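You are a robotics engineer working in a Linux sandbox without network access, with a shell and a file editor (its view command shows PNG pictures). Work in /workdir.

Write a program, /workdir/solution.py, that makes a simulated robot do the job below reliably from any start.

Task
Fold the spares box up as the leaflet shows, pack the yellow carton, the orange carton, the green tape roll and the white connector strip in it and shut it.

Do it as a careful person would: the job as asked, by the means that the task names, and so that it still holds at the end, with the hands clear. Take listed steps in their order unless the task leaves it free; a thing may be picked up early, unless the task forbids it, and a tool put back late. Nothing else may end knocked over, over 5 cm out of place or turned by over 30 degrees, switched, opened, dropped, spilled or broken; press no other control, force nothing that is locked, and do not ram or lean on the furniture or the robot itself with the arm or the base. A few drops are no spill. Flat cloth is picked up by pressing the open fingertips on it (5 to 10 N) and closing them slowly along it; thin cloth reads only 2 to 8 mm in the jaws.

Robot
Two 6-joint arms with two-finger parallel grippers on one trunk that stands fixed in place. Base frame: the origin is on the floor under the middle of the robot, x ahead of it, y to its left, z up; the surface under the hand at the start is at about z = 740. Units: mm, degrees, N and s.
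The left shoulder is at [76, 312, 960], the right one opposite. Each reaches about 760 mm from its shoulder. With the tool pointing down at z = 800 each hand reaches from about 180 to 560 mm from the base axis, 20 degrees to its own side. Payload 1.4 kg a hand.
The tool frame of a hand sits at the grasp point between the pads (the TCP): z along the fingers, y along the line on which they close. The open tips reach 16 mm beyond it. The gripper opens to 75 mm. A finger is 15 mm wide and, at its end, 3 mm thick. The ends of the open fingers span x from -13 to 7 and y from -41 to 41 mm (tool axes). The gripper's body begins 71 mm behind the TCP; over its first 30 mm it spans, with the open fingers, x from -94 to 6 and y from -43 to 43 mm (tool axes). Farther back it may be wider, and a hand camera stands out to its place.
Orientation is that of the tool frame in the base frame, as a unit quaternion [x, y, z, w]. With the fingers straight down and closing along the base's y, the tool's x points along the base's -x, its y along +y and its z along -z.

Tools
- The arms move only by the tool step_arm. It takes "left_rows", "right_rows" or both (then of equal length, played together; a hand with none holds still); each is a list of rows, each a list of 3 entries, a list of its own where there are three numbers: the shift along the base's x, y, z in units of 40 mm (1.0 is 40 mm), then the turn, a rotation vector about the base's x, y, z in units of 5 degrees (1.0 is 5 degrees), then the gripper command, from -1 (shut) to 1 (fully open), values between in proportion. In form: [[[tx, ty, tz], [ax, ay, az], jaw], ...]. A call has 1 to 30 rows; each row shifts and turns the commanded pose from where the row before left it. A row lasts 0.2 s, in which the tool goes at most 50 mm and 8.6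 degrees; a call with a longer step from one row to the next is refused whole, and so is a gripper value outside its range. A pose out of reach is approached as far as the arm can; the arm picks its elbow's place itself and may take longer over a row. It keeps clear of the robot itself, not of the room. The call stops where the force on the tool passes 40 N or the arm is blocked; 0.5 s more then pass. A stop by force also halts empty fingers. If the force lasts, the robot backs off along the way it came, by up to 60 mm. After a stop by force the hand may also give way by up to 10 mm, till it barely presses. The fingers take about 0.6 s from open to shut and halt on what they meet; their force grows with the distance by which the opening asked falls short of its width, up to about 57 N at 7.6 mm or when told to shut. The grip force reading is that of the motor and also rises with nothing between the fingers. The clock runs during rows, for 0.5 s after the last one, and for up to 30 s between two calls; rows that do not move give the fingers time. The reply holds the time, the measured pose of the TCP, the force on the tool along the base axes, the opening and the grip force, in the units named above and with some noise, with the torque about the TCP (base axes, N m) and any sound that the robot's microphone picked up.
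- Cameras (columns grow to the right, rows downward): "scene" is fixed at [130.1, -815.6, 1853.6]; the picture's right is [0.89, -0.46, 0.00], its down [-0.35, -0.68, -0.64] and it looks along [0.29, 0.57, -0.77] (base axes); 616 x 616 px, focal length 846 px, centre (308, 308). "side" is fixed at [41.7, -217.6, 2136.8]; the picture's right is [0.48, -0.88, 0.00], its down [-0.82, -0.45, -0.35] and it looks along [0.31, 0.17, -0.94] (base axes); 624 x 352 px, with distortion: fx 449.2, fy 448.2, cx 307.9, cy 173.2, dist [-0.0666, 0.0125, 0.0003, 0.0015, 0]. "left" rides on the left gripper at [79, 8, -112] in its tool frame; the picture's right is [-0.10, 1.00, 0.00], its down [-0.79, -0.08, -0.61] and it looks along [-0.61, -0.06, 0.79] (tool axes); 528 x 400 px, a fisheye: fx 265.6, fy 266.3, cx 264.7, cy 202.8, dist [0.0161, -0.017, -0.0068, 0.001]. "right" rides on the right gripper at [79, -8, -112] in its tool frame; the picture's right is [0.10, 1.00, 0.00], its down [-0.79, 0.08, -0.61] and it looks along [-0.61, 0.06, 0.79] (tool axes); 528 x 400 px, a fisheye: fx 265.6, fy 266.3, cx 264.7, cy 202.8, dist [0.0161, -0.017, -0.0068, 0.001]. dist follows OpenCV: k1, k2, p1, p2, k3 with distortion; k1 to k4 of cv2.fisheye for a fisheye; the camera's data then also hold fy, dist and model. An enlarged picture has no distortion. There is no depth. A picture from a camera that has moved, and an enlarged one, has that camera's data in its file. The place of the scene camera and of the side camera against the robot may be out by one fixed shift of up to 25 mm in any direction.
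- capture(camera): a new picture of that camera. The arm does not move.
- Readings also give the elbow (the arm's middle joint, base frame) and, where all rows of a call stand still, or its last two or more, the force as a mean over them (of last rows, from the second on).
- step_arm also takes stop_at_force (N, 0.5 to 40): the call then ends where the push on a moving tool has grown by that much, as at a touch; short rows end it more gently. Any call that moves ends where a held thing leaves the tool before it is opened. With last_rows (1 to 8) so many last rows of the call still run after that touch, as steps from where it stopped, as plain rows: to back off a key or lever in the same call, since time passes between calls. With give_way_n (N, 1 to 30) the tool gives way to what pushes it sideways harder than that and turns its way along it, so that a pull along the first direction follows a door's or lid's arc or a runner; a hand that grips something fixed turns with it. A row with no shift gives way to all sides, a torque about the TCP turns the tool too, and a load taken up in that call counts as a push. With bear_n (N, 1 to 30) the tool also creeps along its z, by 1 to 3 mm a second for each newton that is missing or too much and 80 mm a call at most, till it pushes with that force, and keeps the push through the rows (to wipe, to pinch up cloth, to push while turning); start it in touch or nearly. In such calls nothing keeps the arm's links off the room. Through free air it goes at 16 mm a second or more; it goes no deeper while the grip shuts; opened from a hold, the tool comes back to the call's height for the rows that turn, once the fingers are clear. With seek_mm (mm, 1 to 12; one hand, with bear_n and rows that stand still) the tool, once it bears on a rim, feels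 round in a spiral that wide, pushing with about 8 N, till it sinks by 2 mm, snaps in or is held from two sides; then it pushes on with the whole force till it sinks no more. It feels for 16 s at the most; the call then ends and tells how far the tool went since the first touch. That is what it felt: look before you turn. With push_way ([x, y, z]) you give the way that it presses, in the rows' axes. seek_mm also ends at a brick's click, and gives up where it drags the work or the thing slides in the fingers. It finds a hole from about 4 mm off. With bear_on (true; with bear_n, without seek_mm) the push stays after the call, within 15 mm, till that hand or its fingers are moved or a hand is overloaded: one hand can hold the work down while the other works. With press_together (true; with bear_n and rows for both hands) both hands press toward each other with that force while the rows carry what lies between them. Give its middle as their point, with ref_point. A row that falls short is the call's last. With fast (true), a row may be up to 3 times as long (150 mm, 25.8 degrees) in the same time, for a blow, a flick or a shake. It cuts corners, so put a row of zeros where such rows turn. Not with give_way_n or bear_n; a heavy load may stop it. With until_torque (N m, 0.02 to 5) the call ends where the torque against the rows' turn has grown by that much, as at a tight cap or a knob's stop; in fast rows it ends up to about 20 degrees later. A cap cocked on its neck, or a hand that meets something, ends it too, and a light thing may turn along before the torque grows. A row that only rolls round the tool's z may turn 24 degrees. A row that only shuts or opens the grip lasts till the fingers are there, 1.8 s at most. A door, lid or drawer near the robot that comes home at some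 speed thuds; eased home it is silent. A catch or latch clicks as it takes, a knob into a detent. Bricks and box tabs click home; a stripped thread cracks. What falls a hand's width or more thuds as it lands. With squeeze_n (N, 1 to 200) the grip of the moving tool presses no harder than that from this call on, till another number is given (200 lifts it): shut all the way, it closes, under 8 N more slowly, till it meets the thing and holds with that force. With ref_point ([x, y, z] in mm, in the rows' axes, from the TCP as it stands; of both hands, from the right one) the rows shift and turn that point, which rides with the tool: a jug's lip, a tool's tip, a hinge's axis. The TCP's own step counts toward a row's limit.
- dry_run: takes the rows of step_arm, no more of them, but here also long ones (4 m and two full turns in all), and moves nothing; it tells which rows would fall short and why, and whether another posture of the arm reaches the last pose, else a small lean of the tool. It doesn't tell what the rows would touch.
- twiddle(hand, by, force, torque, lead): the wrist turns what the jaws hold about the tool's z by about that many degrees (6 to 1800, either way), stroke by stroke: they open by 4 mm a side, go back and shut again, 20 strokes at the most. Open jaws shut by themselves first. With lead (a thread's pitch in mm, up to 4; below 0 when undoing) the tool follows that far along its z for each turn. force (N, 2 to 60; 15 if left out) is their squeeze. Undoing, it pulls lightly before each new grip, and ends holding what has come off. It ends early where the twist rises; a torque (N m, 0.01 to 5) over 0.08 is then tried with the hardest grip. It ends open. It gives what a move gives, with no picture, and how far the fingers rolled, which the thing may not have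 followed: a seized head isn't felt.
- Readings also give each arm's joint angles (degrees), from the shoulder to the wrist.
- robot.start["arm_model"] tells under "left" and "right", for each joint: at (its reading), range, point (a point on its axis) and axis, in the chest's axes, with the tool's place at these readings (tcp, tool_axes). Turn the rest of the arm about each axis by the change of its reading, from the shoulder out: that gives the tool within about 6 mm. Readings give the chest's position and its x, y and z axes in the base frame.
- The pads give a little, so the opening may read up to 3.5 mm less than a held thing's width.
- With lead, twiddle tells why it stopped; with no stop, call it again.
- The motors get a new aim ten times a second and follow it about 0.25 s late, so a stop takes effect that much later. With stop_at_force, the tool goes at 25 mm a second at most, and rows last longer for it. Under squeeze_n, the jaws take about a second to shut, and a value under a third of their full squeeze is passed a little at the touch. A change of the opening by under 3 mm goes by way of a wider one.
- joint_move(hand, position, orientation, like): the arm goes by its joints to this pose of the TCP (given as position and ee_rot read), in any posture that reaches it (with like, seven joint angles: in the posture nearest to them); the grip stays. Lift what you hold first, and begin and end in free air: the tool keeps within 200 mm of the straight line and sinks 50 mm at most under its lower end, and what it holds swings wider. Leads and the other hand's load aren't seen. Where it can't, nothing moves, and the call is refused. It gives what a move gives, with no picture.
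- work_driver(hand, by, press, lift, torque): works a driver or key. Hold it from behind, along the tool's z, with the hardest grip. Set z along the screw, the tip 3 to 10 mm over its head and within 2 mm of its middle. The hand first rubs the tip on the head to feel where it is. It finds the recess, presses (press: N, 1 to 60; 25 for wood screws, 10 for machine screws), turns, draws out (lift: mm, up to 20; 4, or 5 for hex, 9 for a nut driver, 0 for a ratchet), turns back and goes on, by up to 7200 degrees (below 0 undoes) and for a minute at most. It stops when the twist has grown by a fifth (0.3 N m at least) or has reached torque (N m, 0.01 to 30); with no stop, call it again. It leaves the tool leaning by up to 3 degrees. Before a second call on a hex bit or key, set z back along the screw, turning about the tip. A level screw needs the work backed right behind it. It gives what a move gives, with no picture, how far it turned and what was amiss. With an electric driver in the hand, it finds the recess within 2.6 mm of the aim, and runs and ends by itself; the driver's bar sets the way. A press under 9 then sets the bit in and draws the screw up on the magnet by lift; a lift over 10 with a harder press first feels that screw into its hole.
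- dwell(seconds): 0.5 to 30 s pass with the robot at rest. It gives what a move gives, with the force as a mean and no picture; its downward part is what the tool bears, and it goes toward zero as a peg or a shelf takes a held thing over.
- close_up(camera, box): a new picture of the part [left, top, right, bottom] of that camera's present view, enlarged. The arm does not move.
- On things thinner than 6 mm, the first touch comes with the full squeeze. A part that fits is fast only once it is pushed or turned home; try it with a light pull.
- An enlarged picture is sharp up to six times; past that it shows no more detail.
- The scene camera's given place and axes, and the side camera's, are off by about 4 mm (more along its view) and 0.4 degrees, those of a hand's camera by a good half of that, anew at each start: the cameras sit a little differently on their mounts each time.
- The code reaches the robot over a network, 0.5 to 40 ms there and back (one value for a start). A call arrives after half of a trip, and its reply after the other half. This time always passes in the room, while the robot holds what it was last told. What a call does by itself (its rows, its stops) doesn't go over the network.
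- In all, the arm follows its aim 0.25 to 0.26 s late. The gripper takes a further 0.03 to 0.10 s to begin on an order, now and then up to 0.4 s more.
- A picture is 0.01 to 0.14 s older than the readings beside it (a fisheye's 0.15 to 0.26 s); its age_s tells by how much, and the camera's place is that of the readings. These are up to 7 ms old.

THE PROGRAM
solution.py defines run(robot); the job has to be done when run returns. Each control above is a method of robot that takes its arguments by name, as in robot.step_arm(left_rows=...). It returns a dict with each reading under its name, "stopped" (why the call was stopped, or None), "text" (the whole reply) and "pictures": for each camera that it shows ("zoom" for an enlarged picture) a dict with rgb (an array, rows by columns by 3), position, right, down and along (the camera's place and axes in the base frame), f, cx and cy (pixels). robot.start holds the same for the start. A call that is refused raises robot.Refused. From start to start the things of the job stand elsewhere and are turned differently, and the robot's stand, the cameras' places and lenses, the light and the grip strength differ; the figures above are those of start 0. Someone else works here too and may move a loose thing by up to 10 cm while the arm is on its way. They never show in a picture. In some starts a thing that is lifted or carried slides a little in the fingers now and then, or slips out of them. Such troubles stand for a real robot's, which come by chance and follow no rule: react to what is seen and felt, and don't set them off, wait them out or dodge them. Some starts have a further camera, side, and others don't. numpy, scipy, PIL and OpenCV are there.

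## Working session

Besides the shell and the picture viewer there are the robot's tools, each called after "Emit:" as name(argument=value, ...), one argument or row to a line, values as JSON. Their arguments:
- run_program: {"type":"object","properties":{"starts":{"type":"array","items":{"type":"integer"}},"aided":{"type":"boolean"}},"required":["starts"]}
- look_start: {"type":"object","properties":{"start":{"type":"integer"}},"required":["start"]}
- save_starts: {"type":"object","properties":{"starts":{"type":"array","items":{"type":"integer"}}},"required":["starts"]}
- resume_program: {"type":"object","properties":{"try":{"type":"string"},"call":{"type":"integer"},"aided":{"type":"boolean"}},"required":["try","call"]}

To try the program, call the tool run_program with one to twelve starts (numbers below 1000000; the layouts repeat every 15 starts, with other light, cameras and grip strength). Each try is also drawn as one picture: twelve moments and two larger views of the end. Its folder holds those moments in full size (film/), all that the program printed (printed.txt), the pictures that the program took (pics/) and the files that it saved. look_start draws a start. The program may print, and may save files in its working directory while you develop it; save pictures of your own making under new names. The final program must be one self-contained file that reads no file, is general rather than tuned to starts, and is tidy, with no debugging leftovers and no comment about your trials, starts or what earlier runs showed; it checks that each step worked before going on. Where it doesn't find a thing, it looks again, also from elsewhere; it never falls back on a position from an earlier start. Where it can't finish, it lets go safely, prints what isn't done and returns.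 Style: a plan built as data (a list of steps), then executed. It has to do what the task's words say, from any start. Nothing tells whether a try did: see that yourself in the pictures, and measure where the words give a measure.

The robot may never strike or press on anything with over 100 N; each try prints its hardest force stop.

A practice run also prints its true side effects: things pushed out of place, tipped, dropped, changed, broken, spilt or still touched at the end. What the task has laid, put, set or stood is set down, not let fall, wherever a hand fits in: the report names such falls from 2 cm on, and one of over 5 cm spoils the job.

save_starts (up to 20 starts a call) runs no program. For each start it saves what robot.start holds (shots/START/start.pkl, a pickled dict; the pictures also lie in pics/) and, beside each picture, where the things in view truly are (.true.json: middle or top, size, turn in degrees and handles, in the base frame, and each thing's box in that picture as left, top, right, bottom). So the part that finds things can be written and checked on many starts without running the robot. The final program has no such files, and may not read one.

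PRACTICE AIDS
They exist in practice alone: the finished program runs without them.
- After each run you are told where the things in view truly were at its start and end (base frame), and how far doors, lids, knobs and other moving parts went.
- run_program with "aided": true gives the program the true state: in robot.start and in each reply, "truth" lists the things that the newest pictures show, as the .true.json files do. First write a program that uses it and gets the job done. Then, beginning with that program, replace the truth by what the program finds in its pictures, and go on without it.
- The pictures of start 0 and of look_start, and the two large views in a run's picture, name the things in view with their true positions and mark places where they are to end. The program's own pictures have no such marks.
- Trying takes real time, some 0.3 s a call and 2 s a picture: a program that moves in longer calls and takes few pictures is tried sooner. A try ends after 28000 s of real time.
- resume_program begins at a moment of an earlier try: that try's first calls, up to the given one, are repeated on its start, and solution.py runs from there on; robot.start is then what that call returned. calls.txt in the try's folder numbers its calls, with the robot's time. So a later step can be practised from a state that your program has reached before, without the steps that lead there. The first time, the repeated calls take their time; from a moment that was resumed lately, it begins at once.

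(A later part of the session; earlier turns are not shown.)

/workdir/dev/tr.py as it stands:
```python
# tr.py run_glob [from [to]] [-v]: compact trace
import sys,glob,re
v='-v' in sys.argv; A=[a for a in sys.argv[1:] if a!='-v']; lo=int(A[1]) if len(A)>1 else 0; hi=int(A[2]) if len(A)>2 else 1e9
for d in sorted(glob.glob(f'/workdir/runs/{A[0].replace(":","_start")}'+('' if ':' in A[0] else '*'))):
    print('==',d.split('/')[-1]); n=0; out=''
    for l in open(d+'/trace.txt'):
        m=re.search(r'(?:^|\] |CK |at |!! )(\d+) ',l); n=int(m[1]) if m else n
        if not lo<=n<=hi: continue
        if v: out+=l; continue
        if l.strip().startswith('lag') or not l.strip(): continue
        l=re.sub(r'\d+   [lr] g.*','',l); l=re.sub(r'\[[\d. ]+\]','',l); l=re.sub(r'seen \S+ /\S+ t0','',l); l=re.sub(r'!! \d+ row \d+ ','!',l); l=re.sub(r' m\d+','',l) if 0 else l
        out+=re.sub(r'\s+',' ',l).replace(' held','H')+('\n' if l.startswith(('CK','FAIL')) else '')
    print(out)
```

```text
truly, at the start (base frame, mm): spares box middle [515.0, -170.0, 741.0], turned 167.0 degrees; yellow carton middle [491.0, 222.0, 749.0], turned 39.0 degrees; spares box inside top [515.0, -172.0, 743.0], turned 167.0 degrees; orange carton middle [463.0, 66.0, 749.0], turned -63.0 degrees; green tape roll middle [603.0, 177.0, 749.0], turned 12.0 degrees; white connector strip middle [623.0, 52.0, 748.0], turned 62.0 degrees; brass thumb nut middle [405.0, 515.0, 747.0], turned -90.0 degrees; ring burr middle [405.0, 590.0, 752.0], turned -90.0 degrees; rusty burr middle [405.0, 425.0, 755.0], turned -90.0 degrees; coffee grinder middle [545.0, 515.0, 808.0], turned -90.0 degrees; new burr middle [450.0, 355.0, 755.0], turned -90.0 degrees; spares box right side middle [408.0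, -144.0, 741.0], turned to 0.0 degrees (shut 90.0, open 0.0); hopper lid middle [520.0, 675.0, 754.0], turned -90.0 degrees; spares box right front ear middle [433.0, -40.0, 741.0], turned to -0.0 degrees (shut 90.0, open 0.0); spares box right back ear middle [384.0, -247.0, 741.0], turned to 0.0 degrees (shut 90.0, open 0.0); scrap tray middle [590.0, 350.0, 751.0], turned -90.0 degrees
truly, at the end (base frame, mm): spares box middle [460.0, 56.0, 741.0], turned -178.0 degrees; yellow carton middle [499.0, 85.0, 752.0], turned 3.0 degrees; spares box inside top [460.0, 54.0, 743.0], turned -178.0 degrees; orange carton middle [425.0, 85.0, 752.0], turned -176.0 degrees; green tape roll middle [430.0, 9.0, 752.0], turned -116.0 degrees; white connector strip middle [492.0, 15.0, 751.0], turned 2.0 degrees; rusty burr middle [405.0, 425.0, 755.0], turned -90.0 degrees; new burr middle [450.0, 355.0, 755.0], turned -90.0 degrees; spares box right front ear middle [399.0, 132.0, 766.0], turned to 89.6 degrees (shut 90.0, open 0.0); brass thumb nut middle [405.0, 515.0, 747.0], turned -90.0 degrees; spares box wall top middle [456.0, 134.0, 790.0], turned to 89.0 degrees (shut 90.0, open 0.0); spares box front wall middle [456.0, 138.0, 766.0], turned to 89.4 degrees (shut 90.0, open 0.0); spares box inner wall middle [457.0, 131.0, 766.0], turned to 90.1 degrees (shut 90.0, open 0.0); spares box lid flap middle [457.0, 126.0, 763.0], turned to 84.8 degrees (shut 90.0, open 0.0); ring burr middle [405.0, 590.0, 752.0], turned -90.0 degrees; spares box left front ear middle [514.0, 137.0, 766.0], turned to 89.6 degrees (shut 90.0, open 0.0)
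truly, parts that move: spares box right side turns from 90 (shut) to 0 (open) degrees: 0 at the start, 0 to 135.9 on the way, 89.7 at the end; spares box right front ear turns from 90 (shut) to 0 (open) degrees: -0 at the start, -1.9 to 140.5 on the way, 89.6 at the end; spares box right back ear turns from 90 (shut) to 0 (open) degrees: 0 at the start, -2 to 152.4 on the way, 89.5 at the end; spares box front wall turns from 90 (shut) to 0 (open) degrees: -0 at the start, -2.5 to 90.5 on the way, 89.4 at the end; spares box right lid wing turns from 90 (shut) to 0 (open) degrees: 0 at the start, 0 to 170.4 on the way, 101.1 at the end; spares box lid turns from 90 (shut) to 0 (open) degrees: 0 at the start, -0.3 to 94.9 on the way, 94.9 at the end; spares box lid flap turns from 90 (shut) to 0 (open) degrees: 0 at the start, 0 to 109.7 on the way, 84.8 at the end; spares box back wall turns from 90 (shut) to 0 (open) degrees: -0 at the start, -1.1 to 90.8 on the way, 87.6 at the end
['CK 1395 step 12']
FAILED at 481 the inner wall does not stay folded
FAILED at 604 the inner wall does not stay folded
FAILED at 730 the inner wall does not stay folded
FAILED at 860 the inner wall does not stay folded

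start 67: the program ran to its end; ended at 1707 s after 747 calls; force stops 1, the hardest at 40 N; side effects: none; picture: runs/118_start67/film.png
truly, at the start (base frame, mm): spares box middle [487.0, -249.0, 741.0], turned -20.0 degrees; yellow carton middle [537.0, 178.0, 749.0], turned 167.0 degrees; spares box inside top [488.0, -248.0, 743.0], turned -20.0 degrees; orange carton middle [496.0, 292.0, 749.0], turned -88.0 degrees; green tape roll middle [340.0, 126.0, 749.0], turned 28.0 degrees; white connector strip middle [610.0, 119.0, 748.0], turned 164.0 degrees; new burr middle [450.0, 355.0, 755.0], turned -90.0 degrees; spares box left side middle [384.0, -211.0, 741.0], turned to 0.0 degrees (shut 90.0, open 0.0); spares box left back ear middle [420.0, -112.0, 741.0], turned to 0.0 degrees (shut 90.0, open 0.0); rusty burr middle [405.0, 425.0, 755.0], turned -90.0 degrees; spares box left front ear middle [346.0, -312.0, 741.0], turned to -0.0 degrees (shut 90.0, open 0.0); spares box left lid wing middle [466.0, -18.0, 741.0], turned to 0.0 degrees (shut 90.0, open 0.0); spares box back wall middle [524.0, -150.0, 741.0], turned to -0.0 degrees (shut 90.0, open 0.0); scrap tray middle [590.0, 350.0, 751.0], turned -90.0 degrees; spares box front wall middle [451.0, -349.0, 741.0], turned to -0.0 degrees (shut 90.0, open 0.0); brass thumb nut middle [405.0, 515.0, 747.0], turned -90.0 degrees
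truly, at the end (base frame, mm): spares box middle [423.0, -142.0, 741.0], turned 1.0 degrees; yellow carton middle [448.0, -168.0, 752.0], turned 1.0 degrees; spares box inside top [423.0, -141.0, 743.0], turned 1.0 degrees; orange carton middle [454.0, -106.0, 752.0], turned -179.0 degrees; green tape roll middle [386.0, -109.0, 752.0], turned 59.0 degrees; white connector strip middle [380.0, -182.0, 751.0], turned 3.0 degrees; spares box left front ear middle [368.0, -222.0, 766.0], turned to 89.6 degrees (shut 90.0, open 0.0); spares box wall top middle [425.0, -221.0, 789.0], turned to 94.1 degrees (shut 90.0, open 0.0); rusty burr middle [405.0, 425.0, 755.0], turned -90.0 degrees; spares box front wall middle [426.0, -224.0, 766.0], turned to 89.4 degrees (shut 90.0, open 0.0); new burr middle [450.0, 355.0, 755.0], turned -90.0 degrees; spares box inner wall middle [425.0, -217.0, 765.0], turned to 85.0 degrees (shut 90.0, open 0.0); spares box lid flap middle [425.0, -213.0, 763.0], turned to 84.7 degrees (shut 90.0, open 0.0); spares box left side middle [337.0, -145.0, 766.0], turned to 89.7 degrees (shut 90.0, open 0.0); spares box left lid wing middle [342.0, -140.0, 768.0], turned to 90.6 degrees (shut 90.0, open 0.0); spares box right front ear middle [483.0, -219.0, 766.0], turned to 89.6 degrees (shut 90.0, open 0.0)
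truly, parts that move: spares box left side turns from 90 (shut) to 0 (open) degrees: 0 at the start, 0 to 136.9 on the way, 89.7 at the end; spares box left back ear turns from 90 (shut) to 0 (open) degrees: 0 at the start, -3.4 to 152.9 on the way, 89.4 at the end; spares box left front ear turns from 90 (shut) to 0 (open) degrees: -0 at the start, -3.3 to 141.3 on the way, 89.6 at the end; spares box left lid wing turns from 90 (shut) to 0 (open) degrees: 0 at the start, 0 to 154.9 on the way, 90.6 at the end; spares box back wall turns from 90 (shut) to 0 (open) degrees: -0 at the start, -4.8 to 91 on the way, 87.5 at the end; spares box front wall turns from 90 (shut) to 0 (open) degrees: -0 at the start, -0.3 to 91 on the way, 89.4 at the end; spares box inner wall turns from 90 (shut) to 0 (open) degrees: 0 at the start, -0.1 to 110.3 on the way, 85 at the end; spares box wall top turns from 90 (shut) to 0 (open) degrees: -0 at the start, -0.8 to 97.4 on the way, 94.1 at the end
['CK 747 step 12']

start 68: the program ran to its end; ended at 1810 s after 787 calls; force stops 1, the hardest at 40 N; side effects: none; picture: runs/118_start68/film.png
truly, at the start (base frame, mm): spares box middle [449.0, -314.0, 741.0], turned -15.0 degrees; yellow carton middle [283.0, 121.0, 749.0], turned -126.0 degrees; spares box inside top [449.0, -312.0, 743.0], turned -15.0 degrees; orange carton middle [642.0, 174.0, 749.0], turned -139.0 degrees; green tape roll middle [619.0, 99.0, 749.0], turned -11.0 degrees; white connector strip middle [515.0, 103.0, 748.0], turned 79.0 degrees; coffee grinder middle [445.0, 465.0, 808.0], turned -90.0 degrees; spares box left back ear middle [369.0, -184.0, 741.0], turned to 0.0 degrees (shut 90.0, open 0.0); ring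 burr middle [305.0, 540.0, 752.0], turned -90.0 degrees; brass thumb nut middle [305.0, 465.0, 747.0], turned -90.0 degrees; spares box left lid wing middle [405.0, -86.0, 741.0], turned to 0.0 degrees (shut 90.0, open 0.0); rusty burr middle [305.0, 375.0, 755.0], turned -90.0 degrees; spares box left side middle [341.0, -286.0, 741.0], turned to 0.0 degrees (shut 90.0, open 0.0); spares box back wall middle [475.0, -211.0, 741.0], turned to -0.0 degrees (shut 90.0, open 0.0); hopper lid middle [420.0, 625.0, 754.0], turned -90.0 degrees; spares box lid middle [501.0, -114.0, 741.0], turned to 0.0 degrees (shut 90.0, open 0.0)
truly, at the end (base frame, mm): spares box middle [374.0, -169.0, 741.0], turned -8.0 degrees; yellow carton middle [405.0, -208.0, 752.0], turned 171.0 degrees; spares box inside top [374.0, -167.0, 743.0], turned -8.0 degrees; orange carton middle [331.0, -202.0, 752.0], turned -8.0 degrees; green tape roll middle [411.0, -132.0, 752.0], turned 48.0 degrees; white connector strip middle [341.0, -118.0, 751.0], turned 26.0 degrees; spares box wall top middle [363.0, -247.0, 789.0], turned to 92.6 degrees (shut 90.0, open 0.0); rusty burr middle [305.0, 375.0, 755.0], turned -90.0 degrees; spares box left front ear middle [306.0, -239.0, 766.0], turned to 89.6 degrees (shut 90.0, open 0.0); new burr middle [350.0, 305.0, 755.0], turned -90.0 degrees; spares box front wall middle [362.0, -250.0, 766.0], turned to 89.4 degrees (shut 90.0, open 0.0); spares box inner wall middle [363.0, -243.0, 766.0], turned to 86.6 degrees (shut 90.0, open 0.0); spares box lid flap middle [364.0, -238.0, 764.0], turned to 84.8 degrees (shut 90.0, open 0.0); brass thumb nut middle [305.0, 465.0, 747.0], turned -90.0 degrees; coffee grinder middle [445.0, 465.0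, 808.0], turned -90.0 degrees; spares box lid middle [375.0, -162.0, 786.0], turned to 94.9 degrees (shut 90.0, open 0.0)
truly, parts that move: spares box left back ear turns from 90 (shut) to 0 (open) degrees: 0 at the start, -7.6 to 152.7 on the way, 89.4 at the end; spares box left lid wing turns from 90 (shut) to 0 (open) degrees: 0 at the start, 0 to 153.7 on the way, 89.3 at the end; spares box left side turns from 90 (shut) to 0 (open) degrees: 0 at the start, 0 to 139.7 on the way, 89.7 at the end; spares box back wall turns from 90 (shut) to 0 (open) degrees: -0 at the start, -1.9 to 90.9 on the way, 87.5 at the end; spares box lid turns from 90 (shut) to 0 (open) degrees: 0 at the start, -1.5 to 94.9 on the way, 94.9 at the end; spares box left front ear turns from 90 (shut) to 0 (open) degrees: -0 at the start, -7.3 to 139.7 on the way, 89.6 at the end; spares box front wall turns from 90 (shut) to 0 (open) degrees: -0 at the start, -0.2 to 91.5 on the way, 89.4 at the end; spares box wall top turns from 90 (shut) to 0 (open) degrees: -0 at the start, -1.6 to 96.6 on the way, 92.6 at the end
['CK 787 step 12']

start 69: the program ran to its end; ended at 1695 s after 728 calls; force stops 0; side effects: none; picture: runs/118_start69/film.png
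truly, at the start (base frame, mm): spares box middle [418.0, -276.0, 741.0], turned -22.0 degrees; yellow carton middle [521.0, 165.0, 749.0], turned -141.0 degrees; spares box inside top [418.0, -274.0, 743.0], turned -22.0 degrees; orange carton middle [353.0, 222.0, 749.0], turned -65.0 degrees; green tape roll middle [304.0, -20.0, 749.0], turned 19.0 degrees; white connector strip middle [407.0, 74.0, 748.0], turned -154.0 degrees; brass thumb nut middle [305.0, 465.0, 747.0], turned -90.0 degrees; rusty burr middle [305.0, 375.0, 755.0], turned -90.0 degrees; spares box left side middle [315.0, -235.0, 741.0], turned to 0.0 degrees (shut 90.0, open 0.0); spares box left back ear middle [354.0, -137.0, 741.0], turned to 0.0 degrees (shut 90.0, open 0.0); ring burr middle [305.0, 540.0, 752.0], turned -90.0 degrees; coffee grinder middle [445.0, 465.0, 808.0], turned -90.0 degrees; new burr middle [350.0, 305.0, 755.0], turned -90.0 degrees; spares box back wall middle [457.0, -177.0, 741.0], turned to -0.0 degrees (shut 90.0, open 0.0); spares box left front ear middle [276.0, -335.0, 741.0], turned to -0.0 degrees (shut 90.0, open 0.0); spares box front wall middle [379.0, -374.0, 741.0], turned to -0.0 degrees (shut 90.0, open 0.0)
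truly, at the end (base frame, mm): spares box middle [333.0, -178.0, 741.0], turned -19.0 degrees; yellow carton middle [293.0, -199.0, 752.0], turned 130.0 degrees; spares box inside top [334.0, -176.0, 743.0], turned -19.0 degrees; orange carton middle [351.0, -148.0, 752.0], turned -109.0 degrees; green tape roll middle [314.0, -119.0, 752.0], turned 123.0 degrees; white connector strip middle [358.0, -230.0, 751.0], turned 162.0 degrees; spares box wall top middle [307.0, -252.0, 789.0], turned to 92.2 degrees (shut 90.0, open 0.0); spares box front wall middle [306.0, -255.0, 766.0], turned to 89.4 degrees (shut 90.0, open 0.0); spares box inner wall middle [308.0, -249.0, 766.0], turned to 87.0 degrees (shut 90.0, open 0.0); rusty burr middle [305.0, 375.0, 755.0], turned -90.0 degrees; spares box lid flap middle [310.0, -244.0, 763.0], turned to 84.8 degrees (shut 90.0, open 0.0); new burr middle [350.0, 305.0, 755.0], turned -90.0 degrees; spares box left front ear middle [253.0, -233.0, 765.0], turned to 89.6 degrees (shut 90.0, open 0.0); spares box lid middle [335.0, -171.0, 786.0], turned to 94.9 degrees (shut 90.0, open 0.0); brass thumb nut middle [305.0, 465.0, 747.0], turned -90.0 degrees; coffee grinder middle [445.0, 465.0, 808.0], turned -90.0 degrees
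truly, parts that move: spares box left side turns from 90 (shut) to 0 (open) degrees: 0 at the start, 0 to 132.6 on the way, 90.5 at the end; spares box left back ear turns from 90 (shut) to 0 (open) degrees: 0 at the start, 0 to 152.8 on the way, 89.5 at the end; spares box back wall turns from 90 (shut) to 0 (open) degrees: -0 at the start, -4 to 90.6 on the way, 87.6 at the end; spares box left front ear turns from 90 (shut) to 0 (open) degrees: -0 at the start, -0 to 139.3 on the way, 89.6 at the end; spares box front wall turns from 90 (shut) to 0 (open) degrees: -0 at the start, -0.2 to 90.6 on the way, 89.4 at the end; spares box left lid wing turns from 90 (shut) to 0 (open) degrees: 0 at the start, 0 to 155.4 on the way, 91.7 at the end; spares box wall top turns from 90 (shut) to 0 (open) degrees: -0 at the start, -0.8 to 94.7 on the way, 92.2 at the end; spares box inner wall turns from 90 (shut) to 0 (open) degrees: 0 at the start, -0.4 to 110.7 on the way, 87 at the end
['CK 728 step 12']

start 70: the program ran to its end; ended at 1783 s after 768 calls; force stops 1, the hardest at 40 N; side effects: none; picture: runs/118_start70/film.png
truly, at the start (base frame, mm): spares box middle [406.0, -265.0, 741.0], turned -2.0 degrees; yellow carton middle [363.0, 164.0, 749.0], turned -159.0 degrees; spares box inside top [406.0, -264.0, 743.0], turned -2.0 degrees; orange carton middle [494.0, 104.0, 749.0], turned -81.0 degrees; green tape roll middle [266.0, -46.0, 749.0], turned -94.0 degrees; white connector strip middle [290.0, 187.0, 748.0], turned -113.0 degrees; spares box back wall middle [409.0, -160.0, 741.0], turned to -0.0 degrees (shut 90.0, open 0.0); spares box left back ear middle [299.0, -156.0, 741.0], turned to 0.0 degrees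 (shut 90.0, open 0.0); new burr middle [350.0, 305.0, 755.0], turned -90.0 degrees; spares box left side middle [295.0, -261.0, 741.0], turned to 0.0 degrees (shut 90.0, open 0.0); spares box lid middle [413.0, -59.0, 741.0], turned to 0.0 degrees (shut 90.0, open 0.0); spares box left lid wing middle [313.0, -52.0, 741.0], turned to 0.0 degrees (shut 90.0, open 0.0); spares box lid flap middle [416.0, 37.0, 741.0], turned to 0.0 degrees (shut 90.0, open 0.0); spares box right back ear middle [520.0, -164.0, 741.0], turned to 0.0 degrees (shut 90.0, open 0.0); scrap tray middle [490.0, 300.0, 751.0], turned -90.0 degrees; spares box right lid wing middle [513.0, -60.0, 741.0], turned to 0.0 degrees (shut 90.0, open 0.0)
truly, at the end (base frame, mm): spares box middle [366.0, -181.0, 741.0], turned -9.0 degrees; yellow carton middle [384.0, -215.0, 752.0], turned 171.0 degrees; spares box inside top [366.0, -179.0, 743.0], turned -9.0 degrees; orange carton middle [388.0, -148.0, 752.0], turned -129.0 degrees; green tape roll middle [335.0, -132.0, 752.0], turned 108.0 degrees; white connector strip middle [321.0, -215.0, 751.0], turned 173.0 degrees; spares box wall top middle [354.0, -259.0, 789.0], turned to 93.4 degrees (shut 90.0, open 0.0); rusty burr middle [305.0, 375.0, 755.0], turned -90.0 degrees; new burr middle [350.0, 305.0, 755.0], turned -90.0 degrees; spares box left front ear middle [297.0, -250.0, 766.0], turned to 89.6 degrees (shut 90.0, open 0.0); spares box front wall middle [353.0, -262.0, 766.0], turned to 89.4 degrees (shut 90.0, open 0.0); spares box inner wall middle [354.0, -255.0, 765.0], turned to 85.8 degrees (shut 90.0, open 0.0); spares box lid flap middle [355.0, -250.0, 763.0], turned to 84.7 degrees (shut 90.0, open 0.0); spares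 box right front ear middle [411.0, -267.0, 766.0], turned to 89.6 degrees (shut 90.0, open 0.0); brass thumb nut middle [305.0, 465.0, 747.0], turned -90.0 degrees; spares box lid middle [367.0, -174.0, 786.0], turned to 94.9 degrees (shut 90.0, open 0.0)
truly, parts that move: spares box back wall turns from 90 (shut) to 0 (open) degrees: -0 at the start, -4.1 to 90.8 on the way, 87.5 at the end; spares box left back ear turns from 90 (shut) to 0 (open) degrees: 0 at the start, -20.3 to 152.9 on the way, 89.4 at the end; spares box left side turns from 90 (shut) to 0 (open) degrees: 0 at the start, 0 to 145 on the way, 89.7 at the end; spares box lid turns from 90 (shut) to 0 (open) degrees: 0 at the start, -0.2 to 94.9 on the way, 94.9 at the end; spares box left lid wing turns from 90 (shut) to 0 (open) degrees: 0 at the start, 0 to 155.8 on the way, 91.6 at the end; spares box lid flap turns from 90 (shut) to 0 (open) degrees: 0 at the start, 0 to 118.4 on the way, 84.7 at the end; spares box right back ear turns from 90 (shut) to 0 (open) degrees: 0 at the start, -10.3 to 139.4 on the way, 89.4 at the end; spares box right lid wing turns from 90 (shut) to 0 (open) degrees: 0 at the start, 0 to 154 on the way, 90.8 at the end
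['CK 768 step 12']

start 71: the program ran to its end; ended at 1594 s after 666 calls; force stops 0; side effects: none; picture: runs/118_start71/film.png
truly, at the start (base frame, mm): spares box middle [438.0, -382.0, 741.0], turned -20.0 degrees; yellow carton middle [374.0, 71.0, 749.0], turned -5.0 degrees; spares box inside top [438.0, -381.0, 743.0], turned -20.0 degrees; orange carton middle [445.0, -9.0, 749.0], turned 34.0 degrees; green tape roll middle [524.0, 92.0, 749.0], turned -65.0 degrees; white connector strip middle [615.0, 41.0, 748.0], turned -178.0 degrees; spares box left back ear middle [370.0, -246.0, 741.0], turned to 0.0 degrees (shut 90.0, open 0.0); spares box left side middle [334.0, -345.0, 741.0], turned to 0.0 degrees (shut 90.0, open 0.0); brass thumb nut middle [305.0, 415.0, 747.0], turned -90.0 degrees; spares box back wall middle [474.0, -283.0, 741.0], turned to -0.0 degrees (shut 90.0, open 0.0); ring burr middle [305.0, 490.0, 752.0], turned -90.0 degrees; rusty burr middle [305.0, 325.0, 755.0], turned -90.0 degrees; spares box left lid wing middle [414.0, -151.0, 741.0], turned to 0.0 degrees (shut 90.0, open 0.0); coffee grinder middle [445.0, 415.0, 808.0], turned -90.0 degrees; spares box lid middle [508.0, -188.0, 741.0], turned to 0.0 degrees (shut 90.0, open 0.0); spares box left front ear middle [297.0, -446.0, 741.0], turned to -0.0 degrees (shut 90.0, open 0.0)
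truly, at the end (base frame, mm): spares box middle [353.0, -153.0, 741.0], turned -5.0 degrees; yellow carton middle [385.0, -198.0, 752.0], turned -4.0 degrees; spares box inside top [353.0, -152.0, 743.0], turned -5.0 degrees; orange carton middle [310.0, -118.0, 752.0], turned -4.0 degrees; green tape roll middle [391.0, -109.0, 752.0], turned -29.0 degrees; white connector strip middle [311.0, -176.0, 751.0], turned -5.0 degrees; spares box wall top middle [346.0, -232.0, 789.0], turned to 92.9 degrees (shut 90.0, open 0.0); rusty burr middle [305.0, 325.0, 755.0], turned -90.0 degrees; spares box left front ear middle [289.0, -226.0, 766.0], turned to 89.6 degrees (shut 90.0, open 0.0); spares box front wall middle [346.0, -235.0, 766.0], turned to 89.4 degrees (shut 90.0, open 0.0); brass thumb nut middle [305.0, 415.0, 747.0], turned -90.0 degrees; spares box inner wall middle [347.0, -228.0, 766.0], turned to 86.2 degrees (shut 90.0, open 0.0); spares box lid flap middle [347.0, -223.0, 763.0], turned to 84.8 degrees (shut 90.0, open 0.0); new burr middle [350.0, 255.0, 755.0], turned -90.0 degrees; coffee grinder middle [445.0, 415.0, 808.0], turned -90.0 degrees; spares box right front ear middle [403.0, -237.0, 765.0], turned to 89.6 degrees (shut 90.0, open 0.0)
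truly, parts that move: spares box left back ear turns from 90 (shut) to 0 (open) degrees: 0 at the start, 0 to 153.8 on the way, 89.4 at the end; spares box left side turns from 90 (shut) to 0 (open) degrees: 0 at the start, 0 to 134.1 on the way, 89.7 at the end; spares box back wall turns from 90 (shut) to 0 (open) degrees: -0 at the start, -1.4 to 90.8 on the way, 87.5 at the end; spares box left lid wing turns from 90 (shut) to 0 (open) degrees: 0 at the start, 0 to 164.5 on the way, 97 at the end; spares box lid turns from 90 (shut) to 0 (open) degrees: 0 at the start, -0.8 to 94.9 on the way, 94.9 at the end; spares box left front ear turns from 90 (shut) to 0 (open) degrees: -0 at the start, -0 to 140.2 on the way, 89.6 at the end; spares box front wall turns from 90 (shut) to 0 (open) degrees: -0 at the start, -0.2 to 92 on the way, 89.4 at the end; spares box wall top turns from 90 (shut) to 0 (open) degrees: -0 at the start, -0.3 to 97.3 on the way, 92.9 at the end
['CK 666 step 12']

start 72: the program ran to its end; ended at 1585 s after 673 calls; force stops 2, the hardest at 40 N; side effects: none; picture: runs/118_start72/film.png
truly, at the start (base frame, mm): spares box middle [473.0, -160.0, 741.0], turned -16.0 degrees; yellow carton middle [353.0, 252.0, 749.0], turned 57.0 degrees; spares box inside top [474.0, -159.0, 743.0], turned -16.0 degrees; orange carton middle [607.0, 205.0, 749.0], turned -28.0 degrees; green tape roll middle [516.0, 237.0, 749.0], turned 76.0 degrees; white connector strip middle [432.0, 270.0, 748.0], turned 94.0 degrees; spares box left side middle [367.0, -129.0, 741.0], turned to 0.0 degrees (shut 90.0, open 0.0); new burr middle [400.0, 405.0, 755.0], turned -90.0 degrees; spares box left back ear middle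 [397.0, -28.0, 741.0], turned to 0.0 degrees (shut 90.0, open 0.0); spares box left front ear middle [337.0, -232.0, 741.0], turned to -0.0 degrees (shut 90.0, open 0.0); rusty burr middle [355.0, 475.0, 755.0], turned -90.0 degrees; spares box back wall middle [503.0, -59.0, 741.0], turned to -0.0 degrees (shut 90.0, open 0.0); spares box left lid wing middle [436.0, 69.0, 741.0], turned to 0.0 degrees (shut 90.0, open 0.0); scrap tray middle [540.0, 400.0, 751.0], turned -90.0 degrees; spares box front wall middle [444.0, -262.0, 741.0], turned to -0.0 degrees (shut 90.0, open 0.0); spares box wall top middle [436.0, -288.0, 741.0], turned to -0.0 degrees (shut 90.0, open 0.0)
truly, at the end (base frame, mm): spares box middle [402.0, -130.0, 741.0], turned 7.0 degrees; yellow carton middle [369.0, -167.0, 752.0], turned -82.0 degrees; spares box inside top [402.0, -128.0, 743.0], turned 7.0 degrees; orange carton middle [426.0, -72.0, 752.0], turned 5.0 degrees; green tape roll middle [361.0, -93.0, 752.0], turned -42.0 degrees; white connector strip middle [443.0, -139.0, 751.0], turned 129.0 degrees; new burr middle [400.0, 405.0, 755.0], turned -90.0 degrees; spares box left front ear middle [354.0, -215.0, 766.0], turned to 89.6 degrees (shut 90.0, open 0.0); spares box wall top middle [411.0, -208.0, 790.0], turned to 89.2 degrees (shut 90.0, open 0.0); rusty burr middle [355.0, 475.0, 755.0], turned -90.0 degrees; spares box front wall middle [412.0, -211.0, 766.0], turned to 89.4 degrees (shut 90.0, open 0.0); spares box inner wall middle [411.0, -204.0, 766.0], turned to 90.0 degrees (shut 90.0, open 0.0); spares box lid flap middle [410.0, -200.0, 766.0], turned to 85.6 degrees (shut 90.0, open 0.0); spares box left side middle [316.0, -140.0, 766.0], turned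 to 89.5 degrees (shut 90.0, open 0.0); spares box left lid wing middle [324.0, -135.0, 769.0], turned to 102.5 degrees (shut 90.0, open 0.0); spares box right front ear middle [468.0, -201.0, 766.0], turned to 89.6 degrees (shut 90.0, open 0.0)
truly, parts that move: spares box left side turns from 90 (shut) to 0 (open) degrees: 0 at the start, 0 to 137.9 on the way, 89.5 at the end; spares box left back ear turns from 90 (shut) to 0 (open) degrees: 0 at the start, -4.9 to 153.1 on the way, 89.4 at the end; spares box left front ear turns from 90 (shut) to 0 (open) degrees: -0 at the start, -4.7 to 140 on the way, 89.6 at the end; spares box back wall turns from 90 (shut) to 0 (open) degrees: -0 at the start, -5.1 to 90.7 on the way, 87.5 at the end; spares box left lid wing turns from 90 (shut) to 0 (open) degrees: 0 at the start, 0 to 172 on the way, 102.5 at the end; spares box front wall turns from 90 (shut) to 0 (open) degrees: -0 at the start, -0.2 to 90.5 on the way, 89.4 at the end; spares box wall top turns from 90 (shut) to 0 (open) degrees: -0 at the start, -1.7 to 92.2 on the way, 89.2 at the end; spares box inner wall turns from 90 (shut) to 0 (open) degrees: 0 at the start, -0.3 to 111.1 on the way, 90 at the end
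['CK 673 step 12']

start 73: the program ran to its end; ended at 1504 s after 634 calls; force stops 1, the hardest at 40 N; side effects: none; picture: runs/118_start73/film.png
truly, at the start (base frame, mm): spares box middle [417.0, -60.0, 741.0], turned -160.0 degrees; yellow carton middle [424.0, 275.0, 749.0], turned 62.0 degrees; spares box inside top [417.0, -62.0, 743.0], turned -160.0 degrees; orange carton middle [338.0, 177.0, 749.0], turned 48.0 degrees; green tape roll middle [539.0, 280.0, 749.0], turned -80.0 degrees; white connector strip middle [645.0, 115.0, 748.0], turned 134.0 degrees; spares box right front ear middle [276.0, 3.0, 741.0], turned to -0.0 degrees (shut 90.0, open 0.0); spares box right side middle [313.0, -98.0, 741.0], turned to 0.0 degrees (shut 90.0, open 0.0); rusty burr middle [355.0, 525.0, 755.0], turned -90.0 degrees; brass thumb nut middle [355.0, 615.0, 747.0], turned -90.0 degrees; ring burr middle [355.0, 690.0, 752.0], turned -90.0 degrees; spares box front wall middle [380.0, 39.0, 741.0], turned to -0.0 degrees (shut 90.0, open 0.0); new burr middle [400.0, 455.0, 755.0], turned -90.0 degrees; spares box wall top middle [371.0, 65.0, 741.0], turned to -0.0 degrees (shut 90.0, open 0.0); spares box right back ear middle [349.0, -197.0, 741.0], turned to 0.0 degrees (shut 90.0, open 0.0); spares box inner wall middle [361.0, 90.0, 741.0], turned to 0.0 degrees (shut 90.0, open 0.0)
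truly, at the end (base frame, mm): spares box middle [437.0, 27.0, 741.0], turned -179.0 degrees; yellow carton middle [474.0, -14.0, 752.0], turned 2.0 degrees; orange carton middle [397.0, 56.0, 752.0], turned 0.0 degrees; green tape roll middle [402.0, -13.0, 752.0], turned -119.0 degrees; white connector strip middle [484.0, 67.0, 751.0], turned -179.0 degrees; new burr middle [400.0, 455.0, 755.0], turned -90.0 degrees; rusty burr middle [355.0, 525.0, 755.0], turned -90.0 degrees; spares box right front ear middle [379.0, 104.0, 765.0], turned to 89.6 degrees (shut 90.0, open 0.0); spares box wall top middle [436.0, 105.0, 789.0], turned to 91.3 degrees (shut 90.0, open 0.0); spares box front wall middle [436.0, 109.0, 766.0], turned to 89.4 degrees (shut 90.0, open 0.0); spares box inner wall middle [436.0, 101.0, 766.0], turned to 87.9 degrees (shut 90.0, open 0.0); spares box lid flap middle [436.0, 97.0, 763.0], turned to 84.6 degrees (shut 90.0, open 0.0); scrap tray middle [540.0, 450.0, 751.0], turned -90.0 degrees; brass thumb nut middle [355.0, 615.0, 747.0], turned -90.0 degrees; spares box left front ear middle [493.0, 106.0, 765.0], turned to 89.6 degrees (shut 90.0, open 0.0); spares box right back ear middle [379.0, -53.0, 765.0], turned to 89.5 degrees (shut 90.0, open 0.0)
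truly, parts that move: spares box right front ear turns from 90 (shut) to 0 (open) degrees: -0 at the start, -0.4 to 140.4 on the way, 89.6 at the end; spares box right side turns from 90 (shut) to 0 (open) degrees: 0 at the start, 0 to 133.5 on the way, 90.9 at the end; spares box front wall turns from 90 (shut) to 0 (open) degrees: -0 at the start, -1.3 to 90.6 on the way, 89.4 at the end; spares box wall top turns from 90 (shut) to 0 (open) degrees: -0 at the start, -1.9 to 92.2 on the way, 91.3 at the end; spares box right back ear turns from 90 (shut) to 0 (open) degrees: 0 at the start, 0 to 153.1 on the way, 89.5 at the end; spares box inner wall turns from 90 (shut) to 0 (open) degrees: 0 at the start, 0 to 110.9 on the way, 87.9 at the end; spares box back wall turns from 90 (shut) to 0 (open) degrees: -0 at the start, -0.7 to 91.1 on the way, 87.5 at the end; spares box left front ear turns from 90 (shut) to 0 (open) degrees: -0 at the start, -10.3 to 139.7 on the way, 89.6 at the end
['CK 634 step 12']

start 74: the program ran to its end; ended at 1968 s after 846 calls; force stops 0; side effects: none; picture: runs/118_start74/film.png
truly, at the start (base frame, mm): spares box middle [443.0, -263.0, 741.0], turned -14.0 degrees; yellow carton middle [357.0, 113.0, 749.0], turned 131.0 degrees; spares box inside top [443.0, -261.0, 743.0], turned -14.0 degrees; orange carton middle [723.0, 91.0, 749.0], turned -16.0 degrees; green tape roll middle [465.0, 114.0, 749.0], turned 155.0 degrees; white connector strip middle [542.0, 188.0, 748.0], turned -163.0 degrees; brass thumb nut middle [355.0, 515.0, 747.0], turned -90.0 degrees; spares box left side middle [335.0, -236.0, 741.0], turned to 0.0 degrees (shut 90.0, open 0.0); rusty burr middle [355.0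, 425.0, 755.0], turned -90.0 degrees; ring burr middle [355.0, 590.0, 752.0], turned -90.0 degrees; spares box left back ear middle [361.0, -134.0, 741.0], turned to 0.0 degrees (shut 90.0, open 0.0); coffee grinder middle [495.0, 515.0, 808.0], turned -90.0 degrees; spares box back wall middle [468.0, -160.0, 741.0], turned to -0.0 degrees (shut 90.0, open 0.0); spares box left front ear middle [309.0, -341.0, 741.0], turned to -0.0 degrees (shut 90.0, open 0.0); new burr middle [400.0, 355.0, 755.0], turned -90.0 degrees; spares box left lid wing middle [396.0, -36.0, 741.0], turned to 0.0 degrees (shut 90.0, open 0.0)
truly, at the end (base frame, mm): spares box middle [389.0, -158.0, 741.0], turned -4.0 degrees; yellow carton middle [412.0, -192.0, 752.0], turned -3.0 degrees; spares box inside top [389.0, -156.0, 743.0], turned -4.0 degrees; orange carton middle [418.0, -127.0, 752.0], turned 176.0 degrees; green tape roll middle [352.0, -111.0, 752.0], turned -7.0 degrees; white connector strip middle [344.0, -198.0, 751.0], turned 176.0 degrees; spares box wall top middle [384.0, -236.0, 789.0], turned to 92.5 degrees (shut 90.0, open 0.0); spares box left front ear middle [326.0, -233.0, 766.0], turned to 89.6 degrees (shut 90.0, open 0.0); rusty burr middle [355.0, 425.0, 755.0], turned -90.0 degrees; new burr middle [400.0, 355.0, 755.0], turned -90.0 degrees; spares box front wall middle [384.0, -240.0, 766.0], turned to 89.4 degrees (shut 90.0, open 0.0); spares box inner wall middle [384.0, -232.0, 766.0], turned to 86.6 degrees (shut 90.0, open 0.0); spares box lid flap middle [384.0, -228.0, 764.0], turned to 84.8 degrees (shut 90.0, open 0.0); spares box right front ear middle [441.0, -240.0, 766.0], turned to 89.6 degrees (shut 90.0, open 0.0); spares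 box left side middle [302.0, -152.0, 766.0], turned to 89.7 degrees (shut 90.0, open 0.0); spares box left lid wing middle [308.0, -148.0, 768.0], turned to 91.1 degrees (shut 90.0, open 0.0)
truly, parts that move: spares box left side turns from 90 (shut) to 0 (open) degrees: 0 at the start, 0 to 139.1 on the way, 89.7 at the end; spares box left back ear turns from 90 (shut) to 0 (open) degrees: 0 at the start, -6.8 to 152.6 on the way, 89.4 at the end; spares box back wall turns from 90 (shut) to 0 (open) degrees: -0 at the start, -4.9 to 90.9 on the way, 87.5 at the end; spares box left front ear turns from 90 (shut) to 0 (open) degrees: -0 at the start, -6.7 to 140 on the way, 89.6 at the end; spares box left lid wing turns from 90 (shut) to 0 (open) degrees: 0 at the start, 0 to 158.5 on the way, 91.1 at the end; spares box front wall turns from 90 (shut) to 0 (open) degrees: -0 at the start, -0.2 to 92.2 on the way, 89.4 at the end; spares box wall top turns from 90 (shut) to 0 (open) degrees: -0 at the start, -0.4 to 97.6 on the way, 92.5 at the end; spares box inner wall turns from 90 (shut) to 0 (open) degrees: 0 at the start, -0.3 to 110.6 on the way, 86.6 at the end
['CK 846 step 12']
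FAILED at 236 there is no place for the box from which the step can be done
FAILED at 243 there is no place for the box from which the step can be done
```

```bash
cd /workdir/dev; python3 tr.py 118:64 300 520 | cut -c1-1800; python3 tr.py 118:64 340 410 -v | cut -c1-260; python3 tr.py 118:64 850 960 | cut -c1-900; python3 tr.py 118:74 150 300 | cut -c1-900
```

```text
== 118_start64
300 fw=0/0 wt=0/0 iw=22/25 CK 300 step 3 
[l pick orang t180 l12 s0] 310 True gap 28.9 0,0,0 / 470,63,-63 z810 t1 -> table 350,350,90 315 350,350,90 / 362,345,-90 z749 t0  NOFIT 317 [r slide 444,-31,215 m16]  NOFIT 325  NOFIT 325 325 l=0/? [l fw m55H] 351 fw=53/? wt=0/1 iw=24/25 CK 351 step 4 
[r slide 414,72,182 m20]  NOFIT 363 363 l=0/? [l iw m40H] 387 fw=52/? wt=36/23 iw=10/25 [l iw m40H] 411 fw=51/? wt=37/23 iw=7/23 [l iw m40H] 433 fw=51/? wt=37/23 iw=7/22 [l iw m40H] 457 fw=50/? wt=36/23 iw=10/21 [l iw m40H] 481 fw=50/? wt=36/23 iw=8/20 FAILED at 481 the inner wall does not stay folded 
487 fw=50/51 wt=36/23 iw=8/20 [l iw m40H] 512 fw=50/? wt=36/23 iw=8/20 
== 118_start64
[l fw m55 held] 349   l g2/18N(0,-2,0) fw2 wt3 iw33 | g2/18N(0,3,1)F1,3,-1 fw90 wt-1 iw14 | g40/0N(0,0,1) fw51 wt1 iw25
351 seen 434,-48,214 /444,-51,-146 t0 fw=53/? wt=0/1 iw=24/25 [288.7 315.2]
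CK 351 step 4
[r slide 414,72,182 m20] 360   r g44/0N(11,4,-6) | g2/51N(3,4,-1) | g44/0N(3,5,0)
   NOFIT 363 [ 12.5 133.3]
363 seen 417,78,181 /425,67,-179 t0 l=0/? [216.  254.8]
[l iw m40 held] 383   l g2/51N(3,-9,3) fw64 wt-1 iw18 | g2/51N(2,4,3)F-1,1,-4 fw70 wt8 iw24 | g2/51N(3,2,-2)F-2,-1,-5 fw53 wt43 iw35 | g40/0N(2,-1,-1) fw51 wt23 iw25
387 seen 416,73,181 /425,67,-179 t0 fw=52/? wt=36/23 iw=10/25 [299.5 319.7]
[l iw m40 held] 407   l g3/11N(3,-13,2) fw60 wt12 iw9 | g3/11N(3,0,2)F-1,3,-4 fw65 wt20 iw16 | g3/11N(4,2,-1)F-3,1,-6 fw56 wt40 iw36 | g40/0N(2,1,-1) fw51 wt23 iw23

== 118_start64
[l iw m40H] 860 fw=51/? wt=36/30 iw=8/16 FAILED at 860 the inner wall does not stay folded 
866 fw=51/51 wt=36/30 iw=8/16 [l iw m40H] 894 fw=50/? wt=36/31 iw=8/15 [l iw m40H] 917 fw=50/50 wt=37/32 iw=8/15 [l iw m40H] 939 fw=49/49 wt=37/45 iw=24/17 CK 939 step 5 

== 118_start74
[r lfe m-41H] 158 lfe=82/83 [r rfe m-46H] 167 rfe=83/84 [r slide 433,-263,-12 m20] 178 l=0/? [r rbe m-25H] 190 rbe=80/79 [l pick yello t180 l24 s0] 200 True gap 33.6 0,0,0 / 349,127,130 z815 t1 -> table 630,245,180 207 630,245,180 / 621,250,180 z749 t0  NOFIT 209  NOFIT 212 [l pick green t90 l34 s0] 222 True gap 48.2 0,0,0 / 457,130,155 z810 t1 -> table 630,140,240 229 630,140,240 / 626,146,-165 z749 t0  NOFIT 232  NOFIT 235 FAILED at 236 there is no place for the box from which the step can be done 
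242 rbe=80/79 FAILED at 243 there is no place for the box from which the step can be done 
249 rbe=80/79 [r slide 429,-270,-8 m20] 256 l=0/? [r rbe m-20H] 268 rbe=87/88 CK 268 step 2 
[r iw m118] 289 fw=0/0 wt=0/0 iw=15/15 
```

```bash
cd /workdir/dev; python3 tr.py 118:60 | grep -E "pick" | sed -E 's/NOFIT [0-9]+ //g; s/0,0,0 //g; s/ s0\]/]/g; s/ z7[0-9]+ t0//g' | cut -c1-2500; grep -h "force 40" ../runs/118_*/trace.txt -H | sed 's/.*118_//' | cut -c1-130
```

```text
[l pick white t0 l24] 565 True gap 19.1 / 568,170,-162 z810 t1 -> box -48,34,270 573 376,-171,284 / 383,-174,103 [r pick yello t0 l34] 589 True gap 33.2 / 317,173,-113 z799 t3 -> box 36,-28,0 597 471,-212,13 / 461,-218,-166 [l pick green t270 l34] !(left): theH thing left the tool  !(left): force 40 N 611 False gap 67.0 / 663,37,145  [l pick orang t270 l34] 626 True gap 56.2 / 467,178,-90 z811 t1 -> box 18,34,0 635 443,-152,14 / 453,-164,-166 [l pick green t150 l46] 649 True gap 43.2 / 643,42,144 z795 t1 -> table 315,140,120 656 315,140,120 / 323,124,74 [l pick green t240 l0] 667 True gap 47.6 / 328,151,73 z812 t0 -> table 350,175,0 675 350,175,0 / 356,174,-127 [l pick green t180 l0] 686 True gap 48.2 / 357,155,-127 z808 t0 -> table 315,140,210 693 315,140,210 / 318,140,-13 [l pick green t300 l0] 704 True gap 47.2 / 334,156,-13 z809 t0 -> table 350,175,0 710 350,175,0 / 357,175,-121 [l pick green t180 l0] 721 True gap 48.0 / 362,151,-120 z810 t0 -> table 315,140,210 728 315,140,210 / 320,140,-11 [l pick green t330 l0] 740 True gap 47.8 / 335,158,-11 z811 t0 -> table 350,175,0 745 350,175,0 / 357,177,-100 [l pick green t150 l0] 757 True gap 47.6 / 350,150,-101 z809 t0 -> table 315,140,240 765 315,140,240 / 322,141,34 [l pick green t330 l0] 773 True gap 47.6 / 334,162,34 z811 t0 -> table 350,175,0 781 350,175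,0 / 359,171,-68 [l pick green t0 l0] 792 True gap 47.1 / 383,179,-69 z813 t1 -> table 315,140,30 799 315,140,30 / 324,143,-61 [l pick green t330 l0] 810 True gap 47.5 / 328,157,-60 z812 t0 -> table 350,175,0 816 350,175,0 / 353,176,-156 [l pick green t150 l0] 828 True gap 48.1 / 345,152,-156 z808 t0 -> table 315,140,240 835 315,140,240 / 320,141,-17 [l pick green t240 l0] 847 True gap 47.8 / 334,160,-18 z812 t0 -> table 350,175,0 854 350,175,0 / 360,173,156 [l pick green t0 l0] 866 True gap 48.2 / 380,191,155 z811 t0 -> table 315,140,30 873 315,140,30 / 322,142,138 [l pick green t330 l0] 883 True gap 47.9 / 334,161,137 z813 t1 -> table 350,175,0 890 350,175,0 / 361,175,41 [l pick green t180 l0] 902 True gap 46.7 / 367,153,41 z809 t0 -> table 315,140,210 909 315,140,210 / 315,134,150 [l pick green t0 l0] 919 True gap 47.2 / 327,151,149 z813 t1 -> table 350,175,0 923 350,175,0 / 355,174,89 FAILED at 925 the spares do not stay in the hand 
931 lf=61/? [r pick green t270 l34] 941 True gap 47.8 / 352,145,89 z802 t2 -> box -36,-28,60 949 403,-227,73 / 399,-232,-23 CK 953 step 9 
start60/trace.txt:   !! 611 row 4 (left): force 40 N  
start61/trace.txt:[r ls m120]    !! 89 row 10 (right): force 40 N  
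start67/trace.txt:[r ls m370]    !! 109 row 4 (right): force 40 N  
start68/trace.txt:[r ls m366]    !! 139 row 6 (right): force 40 N  
start70/trace.txt:[l lf m329]    !! 542 row 6 (left): force 40 N  
start72/trace.txt:[l lf m331]    !! 467 row 4 (left): force 40 N  
start72/trace.txt:[l lf m324]    !! 481 row 4 (left): force 40 N  
start73/trace.txt:[r rlw m361]    !! 410 row 4 (right): force 40 N  
```

```bash
cd /workdir/dev; for s in 61 67 68 70 72 73; do grep -A3 "force 40" ../runs/118_start$s/trace.txt | grep -v seen | cut -c1-170; done; python3 tr.py 118:60 597 626 -v | cut -c1-200; grep -h "iw m[45][058] held" ../runs/118_start{6[0137-9],7*}/trace.txt | cut -c1-200
```

```text
[r ls m120]    !! 89 row 10 (right): force 40 N  
      lag r 0,4,3,-2,-2,1 mm -31,8,-26 q -2,25,133,22,93,-104 g62/61
99   r g51/0N(-8,4,-2) ls0 | g46/12N(-4,6,-2) ls3 | g46/12N(-1,5,-3) ls8 | g46/10N(1,5,-3) ls15 | g45/13N(3,4,-3) ls26 | g44/11N(4,4,-4) ls44 | g62/0N(-2,0,0) ls21
[r ls m370]    !! 109 row 4 (right): force 40 N  
      lag r -1,3,-1,-5,-1,0 mm 9,8,-14 q 46,35,138,-15,138,-32 g32/25
113   r g3/12N(2,3,5) ls34 T3 | g3/11N(1,-1,-3) ls113 | g40/0N(-1,-2,1) ls67
[r ls m366]    !! 139 row 6 (right): force 40 N  
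143   r g2/45N(5,1,5) ls36 | g2/45N(6,0,0) ls114 | g40/0N(-1,-1,0) ls67
[r ls m446 held] 161   r g0/40N(18,0,-4) ls124 | g0/41N(7,0,2)F0,1,-5 ls140 | g0/40N(-3,-1,-2) ls83
[l lf m329]    !! 542 row 6 (left): force 40 N  
546   l g2/24N(-3,3,-1) lf39 | g3/24N(1,-7,0) lf103 | g40/0N(-2,2,-1) lf60
CK 548 step 8
[l lf m331]    !! 467 row 4 (left): force 40 N  
      lag l 0,2,1,-3,2,-2 mm 0,7,-20 q 6,38,114,16,58,20 g36/28
471   l g7/7N(3,0,0) lf39 | g8/10N(4,-4,1) lf83 | g40/0N(-1,0,-2) lf48
[l lf m324]    !! 481 row 4 (left): force 40 N  
      lag l 1,3,-1,-4,1,2 mm 11,-9,-5 q 9,28,142,-31,64,37 g34/34
485   l g2/51N(1,-1,1) lf49 | g2/51N(1,0,-3) lf105 | g40/0N(1,-1,1) lf61
[r rlw m361]    !! 410 row 4 (right): force 40 N  
      lag r 0,3,1,-4,1,2 mm -3,-1,-10 q 43,20,152,-15,110,-48 g35/29
414   r g7/7N(1,1,3) rlw36 T4 | g7/9N(4,-1,2) rlw95 | g40/0N(2,2,1) rlw55
== 118_start60
[l pick green t270 l34 s0]    !! 609 row 5 (left): the held thing left the tool 
   !! 611 row 4 (left): force 40 N  
      lag l -1,-9,8,-3,1,1 mm 4,8,49 q 24,71,46,28,92,2 g67/67
611 False gap 67.0 0,0,0 / 663,37,145 z749 t0    NOFIT 614 [0. 0.]
   NOFIT 617 [0. 0.]
[l pick orang t270 l34 s0] 626 True gap 56.2 0,0,0 / 467,178,-90 z811 t1 -> box 18,34,0 635 443,-152,14 / 453,-164,-166 z752 t0 

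[r iw m55 held] 319   r g3/57N(-1,-3,0) fw74 wt1 iw4 | g3/57N(-2,10,2)F0,-2,0 fw88 wt15 iw4 | g2/57N(0,0,0)F0,-5,-2 fw64 wt80 iw3 | g39/0N(-2,1,-3) fw52 wt46 iw17
[r iw m55 held] 289   r g2/54N(-4,-3,0) fw73 wt2 iw5 | g2/54N(-3,9,1)F1,-3,-1 fw83 wt20 iw4 | g2/54N(0,1,0)F2,-4,-2 fw61 wt81 iw4 | g40/0N(0,2,-1) fw52 wt47 iw15
[l iw m40 held] 312   l g3/52N(1,-4,1) fw70 wt3 iw9 | g2/52N(0,8,3)F-1,-1,-2 fw79 wt14 iw8 | g2/52N(-1,0,0)F-1,-3,-4 fw60 wt63 iw9 | g40/0N(0,1,-4) fw51 wt35 iw19
[r iw m48 held] 278   r g2/56N(-5,-3,-2) fw75 wt1 iw4 | g3/56N(-2,12,0)F1,-3,1 fw91 wt10 iw4 | g2/55N(2,-6,1)F1,-4,1 fw55 wt78 iw6 | g40/0N(1,-1,-5) fw52 wt45 iw14
[r iw m55 held] 312   r g2/58N(-2,-3,-2) fw75 wt0 iw4 | g3/58N(-2,12,1)F1,-2,1 fw91 wt12 iw4 | g3/58N(0,-3,0)F3,-5,0 fw60 wt86 iw-1 | g39/0N(-2,-2,-3) fw52 wt50 iw10
[r iw m48 held] 253   r g3/52N(-1,-5,1) fw73 wt0 iw6 | g2/52N(-1,2,1)F0,0,-3 fw72 wt25 iw8 | g2/52N(-1,1,0)F1,0,-2 fw58 wt72 iw9 | g40/0N(0,-2,0) fw52 wt42 iw18
[r iw m55 held] 323   r g3/20N(-1,-3,0) fw75 wt0 iw6 | g4/24N(-1,9,2)F0,-3,-1 fw86 wt13 iw11 | g2/57N(0,-2,1)F0,-5,-3 fw60 wt87 iw-2 | g40/0N(1,3,1) fw52 wt51 iw10
[r iw m55 held] 292   r g2/58N(-1,-4,1) fw76 wt0 iw5 | g2/58N(-2,11,2)F0,-2,-2 fw91 wt13 iw3 | g2/58N(0,-3,1)F1,-3,-4 fw59 wt88 iw-1 | g40/0N(-2,2,-1) fw52 wt51 iw12
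[r iw m40 held] 269   r g3/51N(-1,-9,1) fw69 wt2 iw10 | g3/51N(-1,6,3)F0,1,-3 fw79 wt12 iw10 | g2/51N(-1,0,0)F1,0,-4 fw58 wt61 iw13 | g40/0N(1,-2,0) fw48 wt35 iw22
[l iw m40 held] 286   l g2/51N(2,-7,-1) fw69 wt3 iw10 | g2/51N(2,7,2)F-1,0,0 fw80 wt13 iw8 | g3/52N(1,-1,0)F-2,-4,-3 fw61 wt60 iw12 | g40/0N(0,-1,-5) fw50 wt33 iw23
[r iw m55 held] 352   r g2/60N(-2,-2,0) fw77 wt-0 iw4 | g2/60N(-1,13,1)F1,-3,0 fw91 wt13 iw3 | g2/60N(0,-4,1)F2,-4,-1 fw57 wt85 iw5 | g40/0N(0,0,-2) fw53 wt49 iw12
```

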